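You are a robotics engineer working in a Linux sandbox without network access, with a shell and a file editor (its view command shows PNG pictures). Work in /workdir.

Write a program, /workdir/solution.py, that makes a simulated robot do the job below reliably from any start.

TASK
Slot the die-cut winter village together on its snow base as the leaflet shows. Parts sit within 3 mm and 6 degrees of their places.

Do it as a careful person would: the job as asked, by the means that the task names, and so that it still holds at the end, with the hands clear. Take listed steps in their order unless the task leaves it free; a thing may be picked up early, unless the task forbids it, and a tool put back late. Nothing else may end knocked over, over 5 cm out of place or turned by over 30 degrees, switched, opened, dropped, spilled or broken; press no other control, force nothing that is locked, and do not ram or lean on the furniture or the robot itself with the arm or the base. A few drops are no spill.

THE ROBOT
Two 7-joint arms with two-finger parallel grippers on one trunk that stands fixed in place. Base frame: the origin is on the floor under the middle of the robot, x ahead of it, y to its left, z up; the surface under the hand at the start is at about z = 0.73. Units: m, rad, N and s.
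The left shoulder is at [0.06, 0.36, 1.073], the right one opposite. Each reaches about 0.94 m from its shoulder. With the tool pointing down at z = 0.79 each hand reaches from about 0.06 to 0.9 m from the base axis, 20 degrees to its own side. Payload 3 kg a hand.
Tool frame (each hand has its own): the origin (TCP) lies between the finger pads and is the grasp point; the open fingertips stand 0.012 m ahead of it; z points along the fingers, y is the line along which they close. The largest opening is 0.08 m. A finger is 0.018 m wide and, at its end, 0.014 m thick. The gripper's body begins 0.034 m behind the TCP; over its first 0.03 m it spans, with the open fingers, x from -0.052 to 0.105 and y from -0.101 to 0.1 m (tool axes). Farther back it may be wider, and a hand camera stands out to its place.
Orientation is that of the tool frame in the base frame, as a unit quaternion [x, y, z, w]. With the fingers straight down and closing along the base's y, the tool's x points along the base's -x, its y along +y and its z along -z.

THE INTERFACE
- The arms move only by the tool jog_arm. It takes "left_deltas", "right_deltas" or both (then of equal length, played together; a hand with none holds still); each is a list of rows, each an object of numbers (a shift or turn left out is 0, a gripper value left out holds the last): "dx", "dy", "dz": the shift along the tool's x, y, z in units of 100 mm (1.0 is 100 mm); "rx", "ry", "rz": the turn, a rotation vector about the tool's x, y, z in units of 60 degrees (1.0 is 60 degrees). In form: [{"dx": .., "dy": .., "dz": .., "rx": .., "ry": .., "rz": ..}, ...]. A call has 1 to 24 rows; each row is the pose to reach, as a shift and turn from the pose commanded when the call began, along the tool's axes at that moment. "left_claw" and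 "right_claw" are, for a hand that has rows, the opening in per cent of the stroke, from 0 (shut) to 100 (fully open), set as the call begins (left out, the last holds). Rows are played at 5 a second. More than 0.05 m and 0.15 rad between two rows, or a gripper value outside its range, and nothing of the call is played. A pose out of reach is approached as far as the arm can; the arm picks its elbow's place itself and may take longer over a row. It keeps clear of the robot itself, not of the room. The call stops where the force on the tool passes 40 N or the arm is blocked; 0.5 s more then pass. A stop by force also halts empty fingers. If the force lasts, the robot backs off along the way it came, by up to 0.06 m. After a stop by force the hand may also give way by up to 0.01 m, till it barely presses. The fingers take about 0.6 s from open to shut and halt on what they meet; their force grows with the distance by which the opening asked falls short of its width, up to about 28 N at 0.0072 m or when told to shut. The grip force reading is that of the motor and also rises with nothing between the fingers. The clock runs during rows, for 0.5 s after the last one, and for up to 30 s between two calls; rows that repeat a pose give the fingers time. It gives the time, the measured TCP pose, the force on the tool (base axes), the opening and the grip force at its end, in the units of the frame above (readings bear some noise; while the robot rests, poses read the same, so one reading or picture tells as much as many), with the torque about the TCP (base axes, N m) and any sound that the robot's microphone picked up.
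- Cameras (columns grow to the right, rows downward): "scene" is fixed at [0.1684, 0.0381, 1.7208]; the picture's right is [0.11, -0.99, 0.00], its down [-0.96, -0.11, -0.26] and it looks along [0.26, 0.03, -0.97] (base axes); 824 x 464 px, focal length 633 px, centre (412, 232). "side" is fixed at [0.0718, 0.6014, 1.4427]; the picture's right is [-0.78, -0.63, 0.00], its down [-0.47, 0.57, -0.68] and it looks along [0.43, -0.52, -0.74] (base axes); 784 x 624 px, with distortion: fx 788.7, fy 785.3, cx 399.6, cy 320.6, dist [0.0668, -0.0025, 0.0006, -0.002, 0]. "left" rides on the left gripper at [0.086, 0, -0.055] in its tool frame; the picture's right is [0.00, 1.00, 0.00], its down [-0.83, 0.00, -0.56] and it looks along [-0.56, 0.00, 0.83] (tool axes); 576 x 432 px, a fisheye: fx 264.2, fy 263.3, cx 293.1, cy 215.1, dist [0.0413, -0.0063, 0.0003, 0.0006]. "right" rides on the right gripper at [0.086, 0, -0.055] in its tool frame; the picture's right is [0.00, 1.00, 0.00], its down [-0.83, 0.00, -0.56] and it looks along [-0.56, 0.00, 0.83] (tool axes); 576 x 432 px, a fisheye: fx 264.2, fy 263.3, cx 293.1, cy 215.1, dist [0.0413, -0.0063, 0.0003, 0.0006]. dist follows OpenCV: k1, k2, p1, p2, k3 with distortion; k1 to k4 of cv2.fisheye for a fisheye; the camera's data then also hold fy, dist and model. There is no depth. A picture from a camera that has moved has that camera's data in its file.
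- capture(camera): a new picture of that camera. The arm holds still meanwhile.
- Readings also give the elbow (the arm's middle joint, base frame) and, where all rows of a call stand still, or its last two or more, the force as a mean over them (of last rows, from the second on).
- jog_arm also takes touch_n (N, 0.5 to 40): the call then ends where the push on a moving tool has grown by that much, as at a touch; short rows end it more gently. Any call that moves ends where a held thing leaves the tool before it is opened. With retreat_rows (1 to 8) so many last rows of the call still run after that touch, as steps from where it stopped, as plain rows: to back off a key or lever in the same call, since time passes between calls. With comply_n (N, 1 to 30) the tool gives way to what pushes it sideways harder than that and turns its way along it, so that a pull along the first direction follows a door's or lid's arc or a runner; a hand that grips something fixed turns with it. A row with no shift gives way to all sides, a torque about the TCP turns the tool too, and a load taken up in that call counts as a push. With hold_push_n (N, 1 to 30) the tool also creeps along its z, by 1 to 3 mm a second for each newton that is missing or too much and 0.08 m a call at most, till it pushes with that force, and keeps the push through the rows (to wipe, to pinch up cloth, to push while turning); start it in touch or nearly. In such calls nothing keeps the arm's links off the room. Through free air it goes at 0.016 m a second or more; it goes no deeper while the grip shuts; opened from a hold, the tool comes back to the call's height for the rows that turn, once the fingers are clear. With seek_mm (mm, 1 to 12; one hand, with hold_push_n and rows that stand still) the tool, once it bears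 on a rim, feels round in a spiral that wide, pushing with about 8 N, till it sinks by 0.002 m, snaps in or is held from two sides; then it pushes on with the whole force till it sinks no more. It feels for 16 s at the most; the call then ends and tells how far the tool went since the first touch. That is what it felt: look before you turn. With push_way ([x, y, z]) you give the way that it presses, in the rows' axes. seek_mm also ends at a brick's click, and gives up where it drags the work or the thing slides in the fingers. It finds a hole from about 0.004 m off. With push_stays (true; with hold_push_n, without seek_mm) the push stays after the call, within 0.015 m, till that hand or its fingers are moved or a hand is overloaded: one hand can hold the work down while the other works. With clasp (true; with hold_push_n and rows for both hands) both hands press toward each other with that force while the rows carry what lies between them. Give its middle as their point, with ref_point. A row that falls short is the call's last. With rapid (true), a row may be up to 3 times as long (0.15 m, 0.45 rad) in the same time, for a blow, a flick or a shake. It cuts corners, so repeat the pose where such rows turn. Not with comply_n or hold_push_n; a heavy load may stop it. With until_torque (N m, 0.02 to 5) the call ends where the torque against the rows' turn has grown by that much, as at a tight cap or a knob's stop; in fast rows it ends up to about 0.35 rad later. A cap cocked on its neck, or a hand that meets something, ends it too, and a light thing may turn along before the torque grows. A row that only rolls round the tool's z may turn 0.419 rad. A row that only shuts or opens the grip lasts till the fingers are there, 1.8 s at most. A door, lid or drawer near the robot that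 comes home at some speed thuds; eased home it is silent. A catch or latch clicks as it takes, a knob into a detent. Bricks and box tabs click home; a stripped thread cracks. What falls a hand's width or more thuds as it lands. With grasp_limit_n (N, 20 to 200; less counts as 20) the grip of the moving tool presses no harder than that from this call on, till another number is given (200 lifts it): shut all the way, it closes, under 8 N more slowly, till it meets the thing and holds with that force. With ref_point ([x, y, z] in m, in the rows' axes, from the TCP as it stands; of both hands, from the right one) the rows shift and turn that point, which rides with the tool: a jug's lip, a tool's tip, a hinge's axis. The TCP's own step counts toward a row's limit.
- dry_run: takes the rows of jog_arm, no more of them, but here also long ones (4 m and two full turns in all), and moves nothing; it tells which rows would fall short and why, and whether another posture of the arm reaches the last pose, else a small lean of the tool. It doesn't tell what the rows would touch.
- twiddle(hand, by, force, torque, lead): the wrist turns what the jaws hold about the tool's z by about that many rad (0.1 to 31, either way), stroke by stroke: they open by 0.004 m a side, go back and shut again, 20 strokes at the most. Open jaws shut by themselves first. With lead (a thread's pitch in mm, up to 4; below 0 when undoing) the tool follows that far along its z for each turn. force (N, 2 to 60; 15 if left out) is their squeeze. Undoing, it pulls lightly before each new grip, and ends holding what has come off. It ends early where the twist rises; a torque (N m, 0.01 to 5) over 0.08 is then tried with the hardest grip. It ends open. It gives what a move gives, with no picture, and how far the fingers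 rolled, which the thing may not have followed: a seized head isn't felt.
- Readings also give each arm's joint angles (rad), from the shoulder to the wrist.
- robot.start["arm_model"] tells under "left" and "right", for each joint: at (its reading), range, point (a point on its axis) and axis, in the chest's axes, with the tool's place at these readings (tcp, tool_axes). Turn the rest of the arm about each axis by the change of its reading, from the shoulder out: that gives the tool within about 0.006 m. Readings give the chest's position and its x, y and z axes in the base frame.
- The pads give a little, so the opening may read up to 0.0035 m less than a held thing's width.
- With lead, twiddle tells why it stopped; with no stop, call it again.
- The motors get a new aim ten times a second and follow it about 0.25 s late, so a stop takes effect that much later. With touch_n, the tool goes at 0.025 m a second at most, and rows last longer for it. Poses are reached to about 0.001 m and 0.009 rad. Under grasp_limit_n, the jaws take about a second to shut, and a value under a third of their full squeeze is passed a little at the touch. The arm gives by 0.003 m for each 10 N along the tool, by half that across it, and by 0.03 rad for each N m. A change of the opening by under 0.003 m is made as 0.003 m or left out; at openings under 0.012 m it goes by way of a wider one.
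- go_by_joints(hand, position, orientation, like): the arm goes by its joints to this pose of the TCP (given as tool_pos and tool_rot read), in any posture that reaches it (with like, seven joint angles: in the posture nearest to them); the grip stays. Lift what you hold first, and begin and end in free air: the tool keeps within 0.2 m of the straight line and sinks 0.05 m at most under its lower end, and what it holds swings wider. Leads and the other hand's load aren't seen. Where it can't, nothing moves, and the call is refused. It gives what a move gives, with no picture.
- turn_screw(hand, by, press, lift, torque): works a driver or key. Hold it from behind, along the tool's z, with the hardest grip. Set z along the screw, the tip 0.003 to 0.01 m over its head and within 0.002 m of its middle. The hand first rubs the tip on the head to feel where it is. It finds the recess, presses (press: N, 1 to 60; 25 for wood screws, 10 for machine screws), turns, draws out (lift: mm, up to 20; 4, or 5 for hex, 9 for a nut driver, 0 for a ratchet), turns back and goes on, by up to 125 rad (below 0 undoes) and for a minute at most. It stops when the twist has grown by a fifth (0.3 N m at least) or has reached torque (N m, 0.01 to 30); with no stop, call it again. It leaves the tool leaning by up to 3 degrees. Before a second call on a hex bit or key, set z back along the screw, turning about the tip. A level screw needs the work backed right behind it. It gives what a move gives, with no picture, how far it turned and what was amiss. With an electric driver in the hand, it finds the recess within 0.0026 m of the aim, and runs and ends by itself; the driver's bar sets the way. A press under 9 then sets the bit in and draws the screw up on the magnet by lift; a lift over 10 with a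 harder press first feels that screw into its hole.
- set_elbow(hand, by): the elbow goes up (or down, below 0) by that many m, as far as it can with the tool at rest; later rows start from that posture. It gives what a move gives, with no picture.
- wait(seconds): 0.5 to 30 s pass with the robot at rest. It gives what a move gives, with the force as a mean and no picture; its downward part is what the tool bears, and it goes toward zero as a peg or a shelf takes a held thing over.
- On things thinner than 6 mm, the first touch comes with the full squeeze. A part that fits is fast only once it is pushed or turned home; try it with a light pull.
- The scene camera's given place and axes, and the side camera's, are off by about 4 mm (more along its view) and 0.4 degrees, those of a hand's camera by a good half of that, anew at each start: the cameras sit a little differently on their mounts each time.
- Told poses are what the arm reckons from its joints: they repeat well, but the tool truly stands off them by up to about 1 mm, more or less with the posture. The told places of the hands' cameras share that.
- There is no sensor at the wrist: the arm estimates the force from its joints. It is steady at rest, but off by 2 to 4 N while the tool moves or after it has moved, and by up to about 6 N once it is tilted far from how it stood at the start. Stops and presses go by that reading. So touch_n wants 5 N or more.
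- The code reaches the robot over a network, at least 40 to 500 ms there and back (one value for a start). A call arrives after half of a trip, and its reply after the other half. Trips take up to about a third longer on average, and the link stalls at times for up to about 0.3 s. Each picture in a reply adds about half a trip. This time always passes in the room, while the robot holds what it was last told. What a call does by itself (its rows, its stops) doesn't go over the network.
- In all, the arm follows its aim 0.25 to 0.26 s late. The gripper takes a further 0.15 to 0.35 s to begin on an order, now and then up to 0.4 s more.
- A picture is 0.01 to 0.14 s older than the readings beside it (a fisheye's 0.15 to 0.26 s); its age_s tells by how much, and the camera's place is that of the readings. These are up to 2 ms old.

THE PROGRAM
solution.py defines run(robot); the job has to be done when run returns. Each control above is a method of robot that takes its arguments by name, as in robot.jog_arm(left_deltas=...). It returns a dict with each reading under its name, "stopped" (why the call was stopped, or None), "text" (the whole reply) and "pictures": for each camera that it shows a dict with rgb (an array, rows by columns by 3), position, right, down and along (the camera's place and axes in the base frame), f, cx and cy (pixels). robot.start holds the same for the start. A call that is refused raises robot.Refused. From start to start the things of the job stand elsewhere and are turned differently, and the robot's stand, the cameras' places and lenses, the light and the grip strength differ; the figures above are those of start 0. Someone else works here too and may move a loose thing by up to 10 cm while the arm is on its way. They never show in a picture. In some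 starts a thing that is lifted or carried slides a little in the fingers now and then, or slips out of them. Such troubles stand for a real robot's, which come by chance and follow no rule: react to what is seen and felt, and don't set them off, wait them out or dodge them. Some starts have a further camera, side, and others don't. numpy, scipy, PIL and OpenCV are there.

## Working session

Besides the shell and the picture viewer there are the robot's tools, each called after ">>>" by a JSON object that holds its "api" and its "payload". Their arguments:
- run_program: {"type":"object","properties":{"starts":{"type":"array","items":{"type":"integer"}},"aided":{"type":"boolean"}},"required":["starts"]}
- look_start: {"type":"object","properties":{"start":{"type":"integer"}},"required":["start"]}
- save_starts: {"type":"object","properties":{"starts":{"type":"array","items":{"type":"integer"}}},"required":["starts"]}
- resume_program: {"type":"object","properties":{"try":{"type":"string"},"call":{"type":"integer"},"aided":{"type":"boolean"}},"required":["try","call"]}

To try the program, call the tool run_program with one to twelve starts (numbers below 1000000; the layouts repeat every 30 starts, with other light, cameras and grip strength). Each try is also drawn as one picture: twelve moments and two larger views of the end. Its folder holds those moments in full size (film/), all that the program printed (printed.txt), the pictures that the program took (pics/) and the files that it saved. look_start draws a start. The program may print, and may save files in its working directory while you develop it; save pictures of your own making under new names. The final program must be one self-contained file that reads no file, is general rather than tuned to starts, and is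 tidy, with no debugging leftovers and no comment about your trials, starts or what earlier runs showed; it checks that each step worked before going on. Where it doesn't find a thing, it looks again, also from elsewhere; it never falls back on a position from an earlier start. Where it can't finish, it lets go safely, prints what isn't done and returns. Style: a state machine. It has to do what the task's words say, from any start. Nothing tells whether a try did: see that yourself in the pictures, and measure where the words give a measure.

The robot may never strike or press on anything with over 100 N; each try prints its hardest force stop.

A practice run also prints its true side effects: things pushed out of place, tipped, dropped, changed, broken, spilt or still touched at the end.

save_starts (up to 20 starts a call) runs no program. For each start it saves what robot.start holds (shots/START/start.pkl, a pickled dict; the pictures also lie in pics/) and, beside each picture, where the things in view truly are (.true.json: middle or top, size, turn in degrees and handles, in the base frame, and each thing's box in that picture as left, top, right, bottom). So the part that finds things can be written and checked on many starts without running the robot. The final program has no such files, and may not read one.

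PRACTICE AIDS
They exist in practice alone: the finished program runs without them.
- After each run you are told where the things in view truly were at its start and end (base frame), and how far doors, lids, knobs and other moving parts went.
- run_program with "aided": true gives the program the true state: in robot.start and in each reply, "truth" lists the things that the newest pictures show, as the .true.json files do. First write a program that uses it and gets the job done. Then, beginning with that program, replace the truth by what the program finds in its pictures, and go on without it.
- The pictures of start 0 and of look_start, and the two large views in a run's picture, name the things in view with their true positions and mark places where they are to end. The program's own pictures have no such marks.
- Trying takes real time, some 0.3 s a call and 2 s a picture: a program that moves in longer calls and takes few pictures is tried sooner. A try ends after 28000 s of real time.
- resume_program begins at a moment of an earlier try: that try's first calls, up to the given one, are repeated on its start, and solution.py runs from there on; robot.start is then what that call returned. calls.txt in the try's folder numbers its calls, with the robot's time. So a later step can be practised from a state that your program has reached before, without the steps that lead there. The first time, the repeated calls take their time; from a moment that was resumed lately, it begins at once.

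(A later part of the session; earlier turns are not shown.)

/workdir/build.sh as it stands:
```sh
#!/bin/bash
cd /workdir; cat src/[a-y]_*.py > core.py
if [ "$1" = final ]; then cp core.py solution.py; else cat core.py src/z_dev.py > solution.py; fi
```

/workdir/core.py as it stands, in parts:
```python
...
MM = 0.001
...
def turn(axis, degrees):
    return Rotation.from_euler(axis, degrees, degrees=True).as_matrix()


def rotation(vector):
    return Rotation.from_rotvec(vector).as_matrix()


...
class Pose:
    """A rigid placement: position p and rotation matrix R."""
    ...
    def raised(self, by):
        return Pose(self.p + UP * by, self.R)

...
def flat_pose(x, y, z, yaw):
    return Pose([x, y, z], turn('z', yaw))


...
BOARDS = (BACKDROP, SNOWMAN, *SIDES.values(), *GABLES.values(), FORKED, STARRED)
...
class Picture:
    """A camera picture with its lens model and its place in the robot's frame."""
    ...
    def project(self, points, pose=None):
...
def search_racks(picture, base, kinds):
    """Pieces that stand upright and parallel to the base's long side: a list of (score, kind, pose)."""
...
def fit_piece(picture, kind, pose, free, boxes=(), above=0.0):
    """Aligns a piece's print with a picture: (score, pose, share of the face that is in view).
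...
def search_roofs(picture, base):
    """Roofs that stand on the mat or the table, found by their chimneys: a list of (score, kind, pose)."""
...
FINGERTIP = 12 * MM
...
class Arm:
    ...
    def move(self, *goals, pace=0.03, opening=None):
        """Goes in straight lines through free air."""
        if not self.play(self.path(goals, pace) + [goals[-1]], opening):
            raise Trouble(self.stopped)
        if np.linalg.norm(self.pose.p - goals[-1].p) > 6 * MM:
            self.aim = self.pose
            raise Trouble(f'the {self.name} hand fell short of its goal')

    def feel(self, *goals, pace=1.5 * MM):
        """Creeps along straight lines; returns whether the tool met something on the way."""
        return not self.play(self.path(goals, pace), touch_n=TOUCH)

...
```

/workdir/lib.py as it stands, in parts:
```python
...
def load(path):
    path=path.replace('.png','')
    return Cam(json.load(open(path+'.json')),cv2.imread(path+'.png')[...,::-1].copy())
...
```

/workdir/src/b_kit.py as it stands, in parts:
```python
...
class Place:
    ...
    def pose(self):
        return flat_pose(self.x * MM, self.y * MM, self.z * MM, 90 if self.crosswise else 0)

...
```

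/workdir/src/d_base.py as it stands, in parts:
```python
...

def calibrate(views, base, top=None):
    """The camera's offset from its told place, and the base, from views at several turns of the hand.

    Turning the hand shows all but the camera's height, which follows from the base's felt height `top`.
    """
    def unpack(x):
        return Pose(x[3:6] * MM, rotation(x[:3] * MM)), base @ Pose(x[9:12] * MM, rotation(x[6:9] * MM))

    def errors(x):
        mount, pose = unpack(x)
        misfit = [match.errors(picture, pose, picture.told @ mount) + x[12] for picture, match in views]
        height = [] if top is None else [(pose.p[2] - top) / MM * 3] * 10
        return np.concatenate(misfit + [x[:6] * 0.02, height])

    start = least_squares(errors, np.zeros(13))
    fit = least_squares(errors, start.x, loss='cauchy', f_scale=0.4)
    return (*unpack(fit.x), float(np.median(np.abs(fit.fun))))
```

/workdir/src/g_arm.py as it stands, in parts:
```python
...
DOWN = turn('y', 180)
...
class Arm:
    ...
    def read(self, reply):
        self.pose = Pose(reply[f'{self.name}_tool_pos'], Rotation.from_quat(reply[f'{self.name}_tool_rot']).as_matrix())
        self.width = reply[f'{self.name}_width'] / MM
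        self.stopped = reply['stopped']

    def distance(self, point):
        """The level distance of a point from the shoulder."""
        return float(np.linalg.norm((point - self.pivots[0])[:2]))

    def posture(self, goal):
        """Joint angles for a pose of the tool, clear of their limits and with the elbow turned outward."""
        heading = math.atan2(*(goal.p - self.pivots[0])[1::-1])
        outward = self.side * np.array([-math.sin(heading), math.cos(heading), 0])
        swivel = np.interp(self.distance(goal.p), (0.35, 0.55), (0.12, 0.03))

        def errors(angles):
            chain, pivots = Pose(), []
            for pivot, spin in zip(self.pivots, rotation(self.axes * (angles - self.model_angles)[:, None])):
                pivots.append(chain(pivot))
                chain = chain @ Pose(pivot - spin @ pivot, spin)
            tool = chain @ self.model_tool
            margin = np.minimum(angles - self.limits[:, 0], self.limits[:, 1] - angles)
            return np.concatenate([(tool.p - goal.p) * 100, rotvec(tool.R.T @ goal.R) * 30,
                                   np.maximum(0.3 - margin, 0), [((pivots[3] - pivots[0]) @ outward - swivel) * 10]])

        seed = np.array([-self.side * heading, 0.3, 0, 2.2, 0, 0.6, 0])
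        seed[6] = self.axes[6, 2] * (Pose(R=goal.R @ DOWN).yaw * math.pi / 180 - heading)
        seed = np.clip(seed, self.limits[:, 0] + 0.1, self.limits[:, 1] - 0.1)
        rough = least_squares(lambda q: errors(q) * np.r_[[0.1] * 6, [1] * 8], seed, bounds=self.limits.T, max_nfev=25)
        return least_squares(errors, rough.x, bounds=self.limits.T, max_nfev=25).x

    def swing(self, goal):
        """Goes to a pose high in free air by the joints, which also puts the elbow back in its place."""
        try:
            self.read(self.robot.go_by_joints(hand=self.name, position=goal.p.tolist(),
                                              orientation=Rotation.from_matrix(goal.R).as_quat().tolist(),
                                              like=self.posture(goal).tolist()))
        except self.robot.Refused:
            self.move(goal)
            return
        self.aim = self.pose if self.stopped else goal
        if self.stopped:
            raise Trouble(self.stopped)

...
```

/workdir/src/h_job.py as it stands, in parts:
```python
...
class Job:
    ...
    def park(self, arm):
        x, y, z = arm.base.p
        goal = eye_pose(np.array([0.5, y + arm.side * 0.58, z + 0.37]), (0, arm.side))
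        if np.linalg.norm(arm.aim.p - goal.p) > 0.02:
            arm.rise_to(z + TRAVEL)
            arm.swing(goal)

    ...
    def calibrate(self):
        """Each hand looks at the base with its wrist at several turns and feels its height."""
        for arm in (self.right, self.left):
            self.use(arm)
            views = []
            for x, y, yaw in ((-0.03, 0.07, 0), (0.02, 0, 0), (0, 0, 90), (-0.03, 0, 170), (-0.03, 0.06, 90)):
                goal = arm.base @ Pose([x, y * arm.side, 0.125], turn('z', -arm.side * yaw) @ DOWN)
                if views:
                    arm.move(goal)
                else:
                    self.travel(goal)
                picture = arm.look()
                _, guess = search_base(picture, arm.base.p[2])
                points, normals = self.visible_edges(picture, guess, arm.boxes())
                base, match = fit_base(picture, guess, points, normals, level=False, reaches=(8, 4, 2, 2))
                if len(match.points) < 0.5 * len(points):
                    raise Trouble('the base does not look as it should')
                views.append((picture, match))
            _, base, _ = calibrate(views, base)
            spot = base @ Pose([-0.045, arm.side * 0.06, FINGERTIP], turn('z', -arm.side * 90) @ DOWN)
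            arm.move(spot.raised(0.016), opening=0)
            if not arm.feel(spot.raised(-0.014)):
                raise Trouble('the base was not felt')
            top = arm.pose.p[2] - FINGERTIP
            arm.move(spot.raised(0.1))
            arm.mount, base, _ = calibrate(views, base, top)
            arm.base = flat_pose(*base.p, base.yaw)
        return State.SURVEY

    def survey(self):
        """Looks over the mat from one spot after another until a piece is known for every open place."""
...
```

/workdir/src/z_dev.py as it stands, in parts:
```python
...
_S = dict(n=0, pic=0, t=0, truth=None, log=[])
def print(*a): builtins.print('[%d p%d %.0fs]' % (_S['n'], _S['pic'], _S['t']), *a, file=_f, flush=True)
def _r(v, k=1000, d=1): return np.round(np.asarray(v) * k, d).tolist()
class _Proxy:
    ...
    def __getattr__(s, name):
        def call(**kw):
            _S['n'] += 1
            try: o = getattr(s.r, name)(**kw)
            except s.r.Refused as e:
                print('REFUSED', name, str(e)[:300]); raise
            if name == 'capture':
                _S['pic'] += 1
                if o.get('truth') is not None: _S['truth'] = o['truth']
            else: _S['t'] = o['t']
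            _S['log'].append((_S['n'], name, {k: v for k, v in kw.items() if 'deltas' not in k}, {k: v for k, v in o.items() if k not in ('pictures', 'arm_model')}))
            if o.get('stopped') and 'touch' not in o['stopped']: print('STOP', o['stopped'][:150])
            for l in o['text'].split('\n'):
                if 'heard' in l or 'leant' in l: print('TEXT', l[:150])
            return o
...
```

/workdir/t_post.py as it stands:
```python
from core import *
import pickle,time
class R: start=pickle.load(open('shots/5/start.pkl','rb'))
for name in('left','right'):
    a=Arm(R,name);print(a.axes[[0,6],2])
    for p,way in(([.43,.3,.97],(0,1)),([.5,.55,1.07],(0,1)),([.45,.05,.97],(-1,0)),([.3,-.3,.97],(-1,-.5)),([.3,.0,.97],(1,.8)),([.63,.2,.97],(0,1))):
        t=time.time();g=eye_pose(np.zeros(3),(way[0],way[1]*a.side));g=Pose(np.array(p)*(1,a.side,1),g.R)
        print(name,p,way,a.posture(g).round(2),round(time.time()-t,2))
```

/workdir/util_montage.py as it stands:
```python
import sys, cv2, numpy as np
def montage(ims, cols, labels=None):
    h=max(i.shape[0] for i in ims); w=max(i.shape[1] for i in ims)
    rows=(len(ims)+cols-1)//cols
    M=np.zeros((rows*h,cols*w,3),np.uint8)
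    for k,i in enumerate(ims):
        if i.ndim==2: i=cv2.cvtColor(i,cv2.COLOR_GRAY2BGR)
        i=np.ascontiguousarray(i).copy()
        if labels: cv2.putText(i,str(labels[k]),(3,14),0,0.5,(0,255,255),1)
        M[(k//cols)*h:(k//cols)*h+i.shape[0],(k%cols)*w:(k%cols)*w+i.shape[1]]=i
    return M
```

```bash
cd /workdir; python - <<'E'
s=open('src/g_arm.py').read()
a=s.index("        seed = np.array([-self.side");b=s.index("    def swing")
s=s[:a]+'''        low, high = self.limits.T.copy()
        low[1] = 0.1
        roll = self.side * math.radians(Pose(R=goal.R @ DOWN).yaw)
        seed = np.clip([-self.side * heading - 0.8, 0.4, 0.8, 2.2, -0.5, 0.6, roll - self.side * heading + 0.4],
                       low + 0.1, high - 0.1)
        rough = least_squares(lambda q: errors(q) * np.r_[[0.1] * 6, [1] * 8], seed, bounds=(low, high), max_nfev=40)
        return least_squares(errors, rough.x, bounds=(low, high), max_nfev=25).x

'''+s[b:]
s=s.replace("swivel = np.interp(self.distance(goal.p), (0.35, 0.55), (0.12, 0.03))","swivel = np.interp(self.distance(goal.p), (0.35, 0.55), (0.12, 0.05))")
open('src/g_arm.py','w').write(s)
s=open('src/h_job.py').read()
s=s.replace("np.array([0.5, y + arm.side * 0.58, z + 0.37])","np.array([0.57, y + arm.side * 0.56, z + 0.33])")
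open('src/h_job.py','w').write(s)
E
./build.sh; python t_post.py | head -7
```

```text
[-1.  1.]
left [0.43, 0.3, 0.97] (0, 1) [-2.24  0.5   2.36  2.73 -0.47  0.84 -1.06] 0.02
left [0.5, 0.55, 1.07] (0, 1) [-2.61  0.32  2.26  2.29 -0.28  1.08 -1.76] 0.02
left [0.45, 0.05, 0.97] (-1, 0) [-0.92  0.22  1.6   2.35 -0.3   0.82  0.89] 0.01
left [0.3, -0.3, 0.97] (-1, -0.5) [ 0.88  0.61  0.43  1.51 -0.27  1.08  1.84] 0.02
left [0.3, 0.0, 0.97] (1, 0.8) [-1.18  0.34  2.15  2.56 -0.4   0.81 -1.19] 0.01
left [0.63, 0.2, 0.97] (0, 1) [-0.34  0.3   0.65  2.02 -0.23  0.89 -1.14] 0.01
```

>>> {"api": "run_program", "payload": {"starts": [2,4], "aided": true}}

```text
start 2: the program ran to its end; ended at 35 s after 16 calls; force stops 0; side effects: none; picture: runs/008_start2/film.png
truly, at the start (base frame, m): night sky backdrop middle [0.66, 0.267, 0.798], turned -90.0 degrees; red cottage side middle [0.45, 0.31, 0.768], turned -90.0 degrees; red cottage gable middle [0.52, 0.224, 0.78], turned -90.0 degrees; red cottage side middle [0.45, -0.322, 0.768], turned -90.0 degrees; red cottage gable middle [0.66, -0.3, 0.78], turned -90.0 degrees; blue cottage side middle [0.45, 0.224, 0.768], turned -90.0 degrees; blue cottage gable middle [0.59, 0.31, 0.78], turned -90.0 degrees; blue cottage side middle [0.45, -0.192, 0.768], turned -90.0 degrees; blue cottage gable middle [0.52, -0.214, 0.78], turned -90.0 degrees; green forked fir half middle [0.52, 0.31, 0.78], turned -90.0 degrees; teal starred fir half middle [0.59, 0.224, 0.786], turned -90.0 degrees; green forked fir half middle [0.59, -0.214, 0.78], turned -90.0 degrees; teal starred fir half middle [0.66, -0.214, 0.786], turned -90.0 degrees; green forked fir half middle [0.52, -0.3, 0.78], turned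 -90.0 degrees; teal starred fir half middle [0.59, -0.3, 0.786], turned -90.0 degrees; board snowman middle [0.45, -0.257, 0.776], turned -90.0 degrees
truly, at the end (base frame, m): night sky backdrop middle [0.66, 0.267, 0.798], turned -90.0 degrees; red cottage side middle [0.45, 0.31, 0.768], turned -90.0 degrees; red cottage gable middle [0.52, 0.224, 0.78], turned -90.0 degrees; red cottage side middle [0.45, -0.322, 0.768], turned -90.0 degrees; red cottage gable middle [0.66, -0.3, 0.78], turned -90.0 degrees; blue cottage side middle [0.45, 0.224, 0.768], turned -90.0 degrees; blue cottage gable middle [0.59, 0.31, 0.78], turned -90.0 degrees; blue cottage side middle [0.45, -0.192, 0.768], turned -90.0 degrees; blue cottage gable middle [0.52, -0.214, 0.78], turned -90.0 degrees; green forked fir half middle [0.52, 0.31, 0.78], turned -90.0 degrees; teal starred fir half middle [0.59, 0.224, 0.786], turned -90.0 degrees; green forked fir half middle [0.59, -0.214, 0.78], turned -90.0 degrees; teal starred fir half middle [0.66, -0.214, 0.786], turned -90.0 degrees; green forked fir half middle [0.52, -0.3, 0.78], turned -90.0 degrees; teal starred fir half middle [0.59, -0.3, 0.786], turned -90.0 degrees; board snowman middle [0.45, -0.257, 0.776], turned -90.0 degrees

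start 4: the program ran to its end; ended at 72 s after 32 calls; force stops 0; side effects: none; picture: runs/008_start4/film.png
truly, at the start (base frame, m): night sky backdrop middle [0.56, 0.267, 0.798], turned -90.0 degrees; red cottage side middle [0.35, 0.31, 0.768], turned -90.0 degrees; red cottage gable middle [0.42, 0.224, 0.78], turned -90.0 degrees; red cottage side middle [0.35, -0.322, 0.768], turned -90.0 degrees; red cottage gable middle [0.56, -0.3, 0.78], turned -90.0 degrees; blue cottage side middle [0.35, 0.224, 0.768], turned -90.0 degrees; blue cottage gable middle [0.49, 0.31, 0.78], turned -90.0 degrees; blue cottage side middle [0.35, -0.192, 0.768], turned -90.0 degrees; blue cottage gable middle [0.42, -0.214, 0.78], turned -90.0 degrees; green forked fir half middle [0.42, 0.31, 0.78], turned -90.0 degrees; teal starred fir half middle [0.49, 0.224, 0.786], turned -90.0 degrees; green forked fir half middle [0.49, -0.214, 0.78], turned -90.0 degrees; teal starred fir half middle [0.56, -0.214, 0.786], turned -90.0 degrees; green forked fir half middle [0.42, -0.3, 0.78], turned -90.0 degrees; teal starred fir half middle [0.49, -0.3, 0.786], turned -90.0 degrees; board snowman middle [0.35, -0.257, 0.776], turned -90.0 degrees
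truly, at the end (base frame, m): night sky backdrop middle [0.56, 0.267, 0.798], turned -90.0 degrees; red cottage side middle [0.35, 0.31, 0.768], turned -90.0 degrees; red cottage gable middle [0.42, 0.224, 0.78], turned -90.0 degrees; red cottage side middle [0.35, -0.322, 0.768], turned -90.0 degrees; red cottage gable middle [0.56, -0.3, 0.78], turned -90.0 degrees; blue cottage side middle [0.35, 0.224, 0.768], turned -90.0 degrees; blue cottage gable middle [0.49, 0.31, 0.78], turned -90.0 degrees; blue cottage side middle [0.35, -0.192, 0.768], turned -90.0 degrees; blue cottage gable middle [0.42, -0.214, 0.78], turned -90.0 degrees; green forked fir half middle [0.42, 0.31, 0.78], turned -90.0 degrees; teal starred fir half middle [0.49, 0.224, 0.786], turned -90.0 degrees; green forked fir half middle [0.49, -0.214, 0.78], turned -90.0 degrees; teal starred fir half middle [0.56, -0.214, 0.786], turned -90.0 degrees; green forked fir half middle [0.42, -0.3, 0.78], turned -90.0 degrees; teal starred fir half middle [0.49, -0.3, 0.786], turned -90.0 degrees; board snowman middle [0.35, -0.257, 0.776], turned -90.0 degrees
```

```bash
cd /workdir; cut -c1-260 runs/008_start2/out.txt; echo; cut -c1-260 runs/008_start4/out.txt; cat runs/008_start4/calls.txt | head -20 | tr '\n' ';'
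```

```text
[1 p0 6s]   swing left [0.57, 0.48, 1.03] err [-0.3, -0.4, -0.3] q[-1.88, 0.25, 1.7, 2.2, -0.3, 0.99, -1.58] elb[0.12, 0.45, 1.38]
[2 p0 8s]   swing right [0.56, -0.06, 0.97] err [0.2, 0.6, -0.2] q[-0.12, 0.28, 0.69, 2.07, -0.23, 0.87, 0.69] elb[0.21, -0.33, 1.36]
[12 p5 23s] cal [-0.0, 15.0, -27.2] [2.0, 2.5, -1.2] [585.6, 4.9, 786.8] [-0.11, -0.17, 0.11] 0.16
[14 p5 30s]   feel False rest [0.1, -0.3, 0.1] F [1.2, -0.5, -0.3] w 0.0
[14 p5 30s] CALIBRATE: the base was not felt
[16 p5 35s]   swing right [0.57, -0.47, 1.03] err [-0.1, -0.5, 0.2] q[-1.95, 0.18, 1.77, 2.21, -0.22, 0.98, -1.62] elb[0.12, -0.43, 1.39]
[16 p5 35s] Not done: backdrop at (53, 0)
[16 p5 35s] Not done: snowman at (-38, -106)
[16 p5 35s] Not done: red side at (4, 70.5)
[16 p5 35s] Not done: red side at (4, 25.5)
[16 p5 35s] Not done: blue side at (4, -70.5)
[16 p5 35s] Not done: blue side at (4, -25.5)
[16 p5 35s] Not done: red gable at (26.5, 48)
[16 p5 35s] Not done: blue gable at (26.5, -48)
[16 p5 35s] Not done: red gable at (-18.5, 48)
[16 p5 35s] Not done: blue gable at (-18.5, -48)
[16 p5 35s] Not done: roof at (4, 48)
[16 p5 35s] Not done: roof at (4, -48)
[16 p5 35s] Not done: forked fir half at (26, 112)
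[16 p5 35s] Not done: forked fir half at (26, -112)
[16 p5 35s] Not done: forked fir half at (-34, 108)
[16 p5 35s] Not done: starred fir half at (26, 112)
[16 p5 35s] Not done: starred fir half at (26, -112)
[16 p5 35s] Not done: starred fir half at (-34, 108)
[16 p5 35s] cpu 5

[1 p0 7s]   swing left [0.57, 0.48, 1.03] err [-0.1, -0.2, -0.2] q[-1.88, 0.25, 1.7, 2.2, -0.3, 1.0, -1.58] elb[0.12, 0.45, 1.38]
[2 p0 10s]   swing right [0.45, -0.07, 0.97] err [0.4, -0.4, -0.1] q[-1.03, 0.23, 1.67, 2.38, -0.32, 0.81, 0.88] elb[0.16, -0.37, 1.38]
[12 p5 27s] cal [-0.5, 7.1, -3.7] [4.3, -0.7, -0.1] [484.8, 4.3, 765.6] [0.01, 0.08, -0.07] 0.13
[14 p5 34s] STOP stopped in row 20 (right hand): the force on the tool changed by as much as was asked; the commanded pose now lies on the row's line, as far along as 
[14 p5 34s]   feel True rest [0.5, -0.4, 6.6] F [-1.3, -0.7, -1.7] w 0.0
[15 p5 36s] cal [-0.5, 3.0, 2.4] [4.4, -0.9, 0.3] [484.8, 4.3, 758.2] [0.01, 0.1, -0.1] 0.13
[17 p5 40s]   swing right [0.57, -0.47, 1.03] err [-0.1, -0.2, -0.4] q[-1.91, 0.23, 1.74, 2.21, -0.28, 0.99, -1.58] elb[0.12, -0.44, 1.38]
[18 p5 44s]   swing left [0.45, 0.07, 0.97] err [-0.0, 0.2, -0.1] q[-1.08, 0.24, 1.71, 2.4, -0.33, 0.81, 0.88] elb[0.16, 0.38, 1.38]
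[28 p10 60s] cal [0.4, 71.9, -101.6] [-0.1, 7.5, -4.9] [484.9, 4.3, 882.2] [-0.05, 0.03, 0.43] 0.16
[30 p10 67s]   feel False rest [0.1, -0.2, 0.5] F [-0.9, -1.3, 0.5] w 0.0
[30 p10 67s] CALIBRATE: the base was not felt
[32 p10 72s]   swing left [0.57, 0.48, 1.03] err [0.2, 0.5, 0.1] q[-1.88, 0.25, 1.7, 2.2, -0.3, 0.99, -1.58] elb[0.12, 0.45, 1.38]
[32 p10 72s] Not done: backdrop at (53, 0)
[32 p10 72s] Not done: snowman at (-38, -106)
[32 p10 72s] Not done: red side at (4, 70.5)
[32 p10 72s] Not done: red side at (4, 25.5)
[32 p10 72s] Not done: blue side at (4, -70.5)
[32 p10 72s] Not done: blue side at (4, -25.5)
[32 p10 72s] Not done: red gable at (26.5, 48)
[32 p10 72s] Not done: blue gable at (26.5, -48)
[32 p10 72s] Not done: red gable at (-18.5, 48)
[32 p10 72s] Not done: blue gable at (-18.5, -48)
[32 p10 72s] Not done: roof at (4, 48)
[32 p10 72s] Not done: roof at (4, -48)
[32 p10 72s] Not done: forked fir half at (26, 112)
[32 p10 72s] Not done: forked fir half at (26, -112)
[32 p10 72s] Not done: forked fir half at (-34, 108)
[32 p10 72s] Not done: starred fir half at (26, 112)
[32 p10 72s] Not done: starred fir half at (26, -112)
[32 p10 72s] Not done: starred fir half at (-34, 108)
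[32 p10 72s] cpu 9
1 6.9 s go_by_joints;2 10.5 s go_by_joints;3 12.4 s jog_arm;4 12.7 s capture;5 14.8 s jog_arm;6 15.0 s capture;7 19.2 s jog_arm;8 19.4 s capture;9 23.2 s jog_arm;10 23.4 s capture;11 27.1 s jog_arm;12 27.3 s capture;13 29.5 s jog_arm;14 34.2 s jog_arm;15 35.9 s jog_arm;16 37.6 s jog_arm;17 40.2 s go_by_joints;18 44.4 s go_by_joints;19 45.8 s jog_arm;20 46.0 s capture;
```

```bash
cd /workdir; python - <<'E'
s=open('src/h_job.py').read()
s=s.replace("""            _, base, _ = calibrate(views, base)
            spot = base @ Pose([-0.045, arm.side * 0.06, FINGERTIP], turn('z', -arm.side * 90) @ DOWN)
            arm.move(spot.raised(0.016), opening=0)
            if not arm.feel(spot.raised(-0.014)):""","""            base = flat_pose(*base.p, base.yaw)
            spot = base @ Pose([-0.045, arm.side * 0.06, FINGERTIP], turn('z', -arm.side * 90) @ DOWN)
            arm.move(spot.raised(0.018), opening=0)
            if not arm.feel(spot.raised(-0.017)):""")
open('src/h_job.py','w').write(s)
s=open('src/d_base.py').read()
s=s.replace("def calibrate(views, base, top=None):","def calibrate(views, base, top):")
s=s.replace("""        height = [] if top is None else [(pose.p[2] - top) / MM * 3] * 10
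        return np.concatenate(misfit + [x[:6] * 0.02, height])""","""        return np.concatenate(misfit + [x[:6] * 0.02, [(pose.p[2] - top) / MM * 3] * 10])""")
open('src/d_base.py','w').write(s)
s=open('src/z_dev.py').read()
s=s.replace("'touch' not in o['stopped']","'as was asked' not in o['stopped']")
s=s.replace("def print(*a): builtins","def print(*a):\n    if not str(a[0]).startswith('Not done'): builtins")
open('src/z_dev.py','w').write(s)
E
./build.sh
```

```text
(no output)
```

>>> {"api": "run_program", "payload": {"starts": [2,4], "aided": true}}

```text
start 2: the program ran to its end; ended at 575 s after 328 calls; force stops 0; side effects: none; picture: runs/009_start2/film.png
truly, at the start (base frame, m): night sky backdrop middle [0.66, 0.267, 0.798], turned -90.0 degrees; red cottage side middle [0.45, 0.31, 0.768], turned -90.0 degrees; red cottage gable middle [0.52, 0.224, 0.78], turned -90.0 degrees; red cottage side middle [0.45, -0.322, 0.768], turned -90.0 degrees; red cottage gable middle [0.66, -0.3, 0.78], turned -90.0 degrees; blue cottage side middle [0.45, 0.224, 0.768], turned -90.0 degrees; blue cottage gable middle [0.59, 0.31, 0.78], turned -90.0 degrees; blue cottage side middle [0.45, -0.192, 0.768], turned -90.0 degrees; blue cottage gable middle [0.52, -0.214, 0.78], turned -90.0 degrees; green forked fir half middle [0.52, 0.31, 0.78], turned -90.0 degrees; teal starred fir half middle [0.59, 0.224, 0.786], turned -90.0 degrees; green forked fir half middle [0.59, -0.214, 0.78], turned -90.0 degrees; teal starred fir half middle [0.66, -0.214, 0.786], turned -90.0 degrees; green forked fir half middle [0.52, -0.3, 0.78], turned -90.0 degrees; teal starred fir half middle [0.59, -0.3, 0.786], turned -90.0 degrees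; board snowman middle [0.45, -0.257, 0.776], turned -90.0 degrees
truly, at the end (base frame, m): night sky backdrop middle [0.638, 0.005, 0.8], turned -90.0 degrees; red cottage side middle [0.45, 0.31, 0.768], turned -90.0 degrees; red cottage gable middle [0.52, 0.224, 0.78], turned -90.0 degrees; red cottage side middle [0.45, -0.322, 0.768], turned -90.0 degrees; red cottage gable middle [0.66, -0.3, 0.78], turned -90.0 degrees; blue cottage side middle [0.45, 0.224, 0.768], turned -90.0 degrees; blue cottage gable middle [0.59, 0.31, 0.78], turned -90.0 degrees; blue cottage side middle [0.45, -0.192, 0.768], turned -90.0 degrees; blue cottage gable middle [0.52, -0.214, 0.78], turned -90.0 degrees; green forked fir half middle [0.52, 0.31, 0.78], turned -90.0 degrees; teal starred fir half middle [0.59, 0.224, 0.786], turned -90.0 degrees; green forked fir half middle [0.59, -0.214, 0.78], turned -90.0 degrees; teal starred fir half middle [0.66, -0.214, 0.786], turned -90.0 degrees; green forked fir half middle [0.52, -0.3, 0.78], turned -90.0 degrees; teal starred fir half middle [0.59, -0.3, 0.786], turned -90.0 degrees; board snowman middle [0.45, -0.257, 0.776], turned -90.0 degrees

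start 4: the program ran to its end; ended at 612 s after 334 calls; force stops 0; side effects: none; picture: runs/009_start4/film.png
truly, at the start (base frame, m): night sky backdrop middle [0.56, 0.267, 0.798], turned -90.0 degrees; red cottage side middle [0.35, 0.31, 0.768], turned -90.0 degrees; red cottage gable middle [0.42, 0.224, 0.78], turned -90.0 degrees; red cottage side middle [0.35, -0.322, 0.768], turned -90.0 degrees; red cottage gable middle [0.56, -0.3, 0.78], turned -90.0 degrees; blue cottage side middle [0.35, 0.224, 0.768], turned -90.0 degrees; blue cottage gable middle [0.49, 0.31, 0.78], turned -90.0 degrees; blue cottage side middle [0.35, -0.192, 0.768], turned -90.0 degrees; blue cottage gable middle [0.42, -0.214, 0.78], turned -90.0 degrees; green forked fir half middle [0.42, 0.31, 0.78], turned -90.0 degrees; teal starred fir half middle [0.49, 0.224, 0.786], turned -90.0 degrees; green forked fir half middle [0.49, -0.214, 0.78], turned -90.0 degrees; teal starred fir half middle [0.56, -0.214, 0.786], turned -90.0 degrees; green forked fir half middle [0.42, -0.3, 0.78], turned -90.0 degrees; teal starred fir half middle [0.49, -0.3, 0.786], turned -90.0 degrees; board snowman middle [0.35, -0.257, 0.776], turned -90.0 degrees
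truly, at the end (base frame, m): night sky backdrop middle [0.538, 0.005, 0.8], turned -90.0 degrees; red cottage side middle [0.35, 0.31, 0.768], turned -90.0 degrees; red cottage gable middle [0.42, 0.224, 0.78], turned -90.0 degrees; red cottage side middle [0.35, -0.322, 0.768], turned -90.0 degrees; red cottage gable middle [0.56, -0.3, 0.78], turned -90.0 degrees; blue cottage side middle [0.35, 0.224, 0.768], turned -90.0 degrees; blue cottage gable middle [0.49, 0.31, 0.78], turned -90.0 degrees; blue cottage side middle [0.35, -0.192, 0.768], turned -90.0 degrees; blue cottage gable middle [0.42, -0.214, 0.78], turned -90.0 degrees; green forked fir half middle [0.42, 0.31, 0.78], turned -90.0 degrees; teal starred fir half middle [0.49, 0.224, 0.786], turned -90.0 degrees; green forked fir half middle [0.49, -0.214, 0.78], turned -90.0 degrees; teal starred fir half middle [0.56, -0.214, 0.786], turned -90.0 degrees; green forked fir half middle [0.42, -0.3, 0.78], turned -90.0 degrees; teal starred fir half middle [0.49, -0.3, 0.786], turned -90.0 degrees; board snowman middle [0.35, -0.257, 0.776], turned -90.0 degrees
```

```bash
cd /workdir; grep -v swing runs/009_start2/out.txt | cut -c1-200 | head -48
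```

```text
[14 p5 28s]   feel True rest [0.3, 0.3, 18.7] F [1.3, -1.1, -0.6] w 0.0
[15 p5 30s] cal [1.0, -1.7, -3.7] [-0.9, -1.5, -1.4] [585.6, 5.1, 758.1] [-0.16, -0.24, 0.08] 0.19
[30 p10 58s]   feel True rest [-0.1, -0.1, 19.5] F [-0.2, 0.8, 0.5] w 0.0
[31 p10 59s] cal [-0.6, 1.2, -2.5] [0.7, 2.7, 1.7] [585.0, 5.3, 758.4] [0.07, -0.12, -0.02] 0.19
[82 p22 147s] survey 50 min 0.64 ['roof'] [([-189.0, -58.0], 0.89)]
[87 p23 156s] locate backdrop at (53, 0) left GRASP (0.96, np.float64(1.0)) moved [0.1, -0.6] yaw 0.0
[88 p23 158s]   settle [0.1, -0.3] -> [0.1, -0.3] aim [-0.0, 0.0]
[89 p23 160s]   feel False rest [-0.0, -0.5, 0.2] F [-0.1, -0.1, -0.6] w 20.1
[90 p23 162s]   grasp w 3.0 hold [0.0, -0.4, 86.2] F [0.3, -0.4, -0.8] q[-0.52, 0.65, 0.7, 1.97, -0.62, 0.74, -1.02] elb[0.3, 0.43, 1.29]
[92 p23 167s]   carry [0.638, 0.005, 0.932] q[-0.1, 0.7, 0.79, 1.65, -0.57, 1.03, -0.69] elb[0.31, 0.32, 1.28]
[94 p24 169s]   track True [-0.3, 0.1] -0.08 (515, 521)
[95 p24 170s]   feel False rest [-0.1, -0.2, 0.0] F [0.7, 0.4, -0.5] w 3.0
[96 p24 171s]   settle [-0.1, -0.2] -> [-0.1, -0.2] aim [0.0, 0.0]
[97 p24 171s]   feel False rest [0.2, -0.3, 0.1] F [1.0, 0.3, -0.2] w 3.0
[98 p24 175s]   feel False rest [0.1, -0.3, 1.0] F [-0.3, 0.4, 3.0] w 3.0
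[102 p25 180s]   inspect backdrop at (53, 0) (0.96, np.float64(1.0)) [0.0, -0.7, -0.3] [0.0, 0.0, -0.0] mid [0.0, -0.7, -0.3]
[102 p25 180s] backdrop at (53, 0): in
[107 p26 190s] locate snowman at (-38, -106) right SURVEY (0.41, np.float64(1.0)) moved [0.0, 0.0] yaw 0.0
[158 p38 278s] survey 51 min 0.64 ['roof'] [([-189.0, -59.0], 0.88)]
[163 p39 288s] locate snowman at (-38, -106) right SURVEY (0.34, np.float64(1.0)) moved [0.0, 0.0] yaw 0.0
[214 p51 377s] survey 52 min 0.64 ['roof'] [([-189.0, -59.0], 0.89)]
[219 p52 387s] locate snowman at (-38, -106) right SURVEY (0.35, np.float64(1.0)) moved [0.0, 0.0] yaw 0.0
[270 p64 475s] survey 50 min 0.64 ['roof'] [([-189.0, -60.0], 0.89)]
[275 p65 485s] locate snowman at (-38, -106) right SURVEY (0.36, np.float64(1.0)) moved [0.0, 0.0] yaw 0.0
[326 p77 570s] survey 48 min 0.64 ['roof'] [([-189.0, -59.0], 0.92)]
[328 p77 575s] cpu 104
```

```bash
cd /workdir; ls runs/009_start2/pics | head -8; cat > off.py <<'E'
from core import *
import json,glob,re,pickle,ast
def files(run): return sorted(f for f in glob.glob(f'runs/{run}/pics/*.png') if not f.split('/')[-1].startswith('000_'))
def cals(run):
    out={}
    for side,l in zip(('right','left'),[l for l in open(f'runs/{run}/out.txt') if '] cal ' in l]):
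        a,b,c,d=[np.array(ast.literal_eval(x)) for x in re.findall(r'\[[^\]]*,[^\]]*\]',l)]
        out[side]=(Pose(a*MM,rotation(b*MM)),flat_pose(*c*MM,d[2]))
    return out
def pic(run,n):
    f=files(run)[n-1];side='left' if 'left' in f else 'right';m,b=cals(run)[side]
    d=json.load(open(f[:-4]+'.json'));d['rgb']=cv2.imread(f)[...,::-1]
    p=Picture(d,m);p.side=side;p.base=b;p.file=f
    return p
def show(p):return np.ascontiguousarray(p.rgb[...,::-1].astype(np.uint8))
E
python - <<'E'
from off import *
from util_montage import montage
ims=[]
for n in range(11,17):
    p=pic('009_start2',n);im=show(p)
    F=[]
    for s0,k,q in search_racks(p,p.base,BOARDS):
        s,q,sh=fit_piece(p,k,q,(3,4),(),k.sunk)
        if s>.64:
            uv=p.project(q(np.array([(0,u,h) for u,h in k.outline])*MM));cv2.polylines(im,[uv.astype(np.int32)],True,(0,0,255),1);F.append((k.name[:6],round(s0,2),round(s,2)))
    for s,k,q in search_roofs(p,p.base):
        uv=p.project(q.p).astype(int);cv2.putText(im,'%.2f'%s,tuple(uv),0,.5,(255,0,255),1)
    ims.append(im)
    if n in(11,13):print(F)
cv2.imwrite('v/a.png',montage(ims,3))
E
```

```text
000_left.json
000_left.png
000_right.json
000_right.png
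000_scene.json
000_scene.png
000_side.json
000_side.png
[('snowma', 0.74, 0.79), ('snowma', 0.82, 0.82), ('snowma', 0.47, 0.66), ('snowma', 0.64, 0.69), ('snowma', 0.76, 0.73), ('snowma', 0.75, 0.83), ('snowma', 0.69, 0.82), ('snowma', 0.67, 0.72), ('snowma', 0.61, 0.65), ('blue s', 0.8, 0.9), ('starre', 0.82, 0.89)]
[('snowma', 0.81, 0.82), ('snowma', 0.65, 0.74), ('snowma', 0.71, 0.77), ('snowma', 0.67, 0.7), ('snowma', 0.46, 0.74), ('snowma', 0.55, 0.75), ('snowma', 0.56, 0.76), ('snowma', 0.63, 0.79), ('snowma', 0.52, 0.68), ('snowma', 0.63, 0.72), ('snowma', 0.5, 0.64), ('snowma', 0.67, 0.73), ('blue s', 0.69, 0.8), ('forked', 0.68, 0.74), ('starre', 0.86, 0.87)]
```

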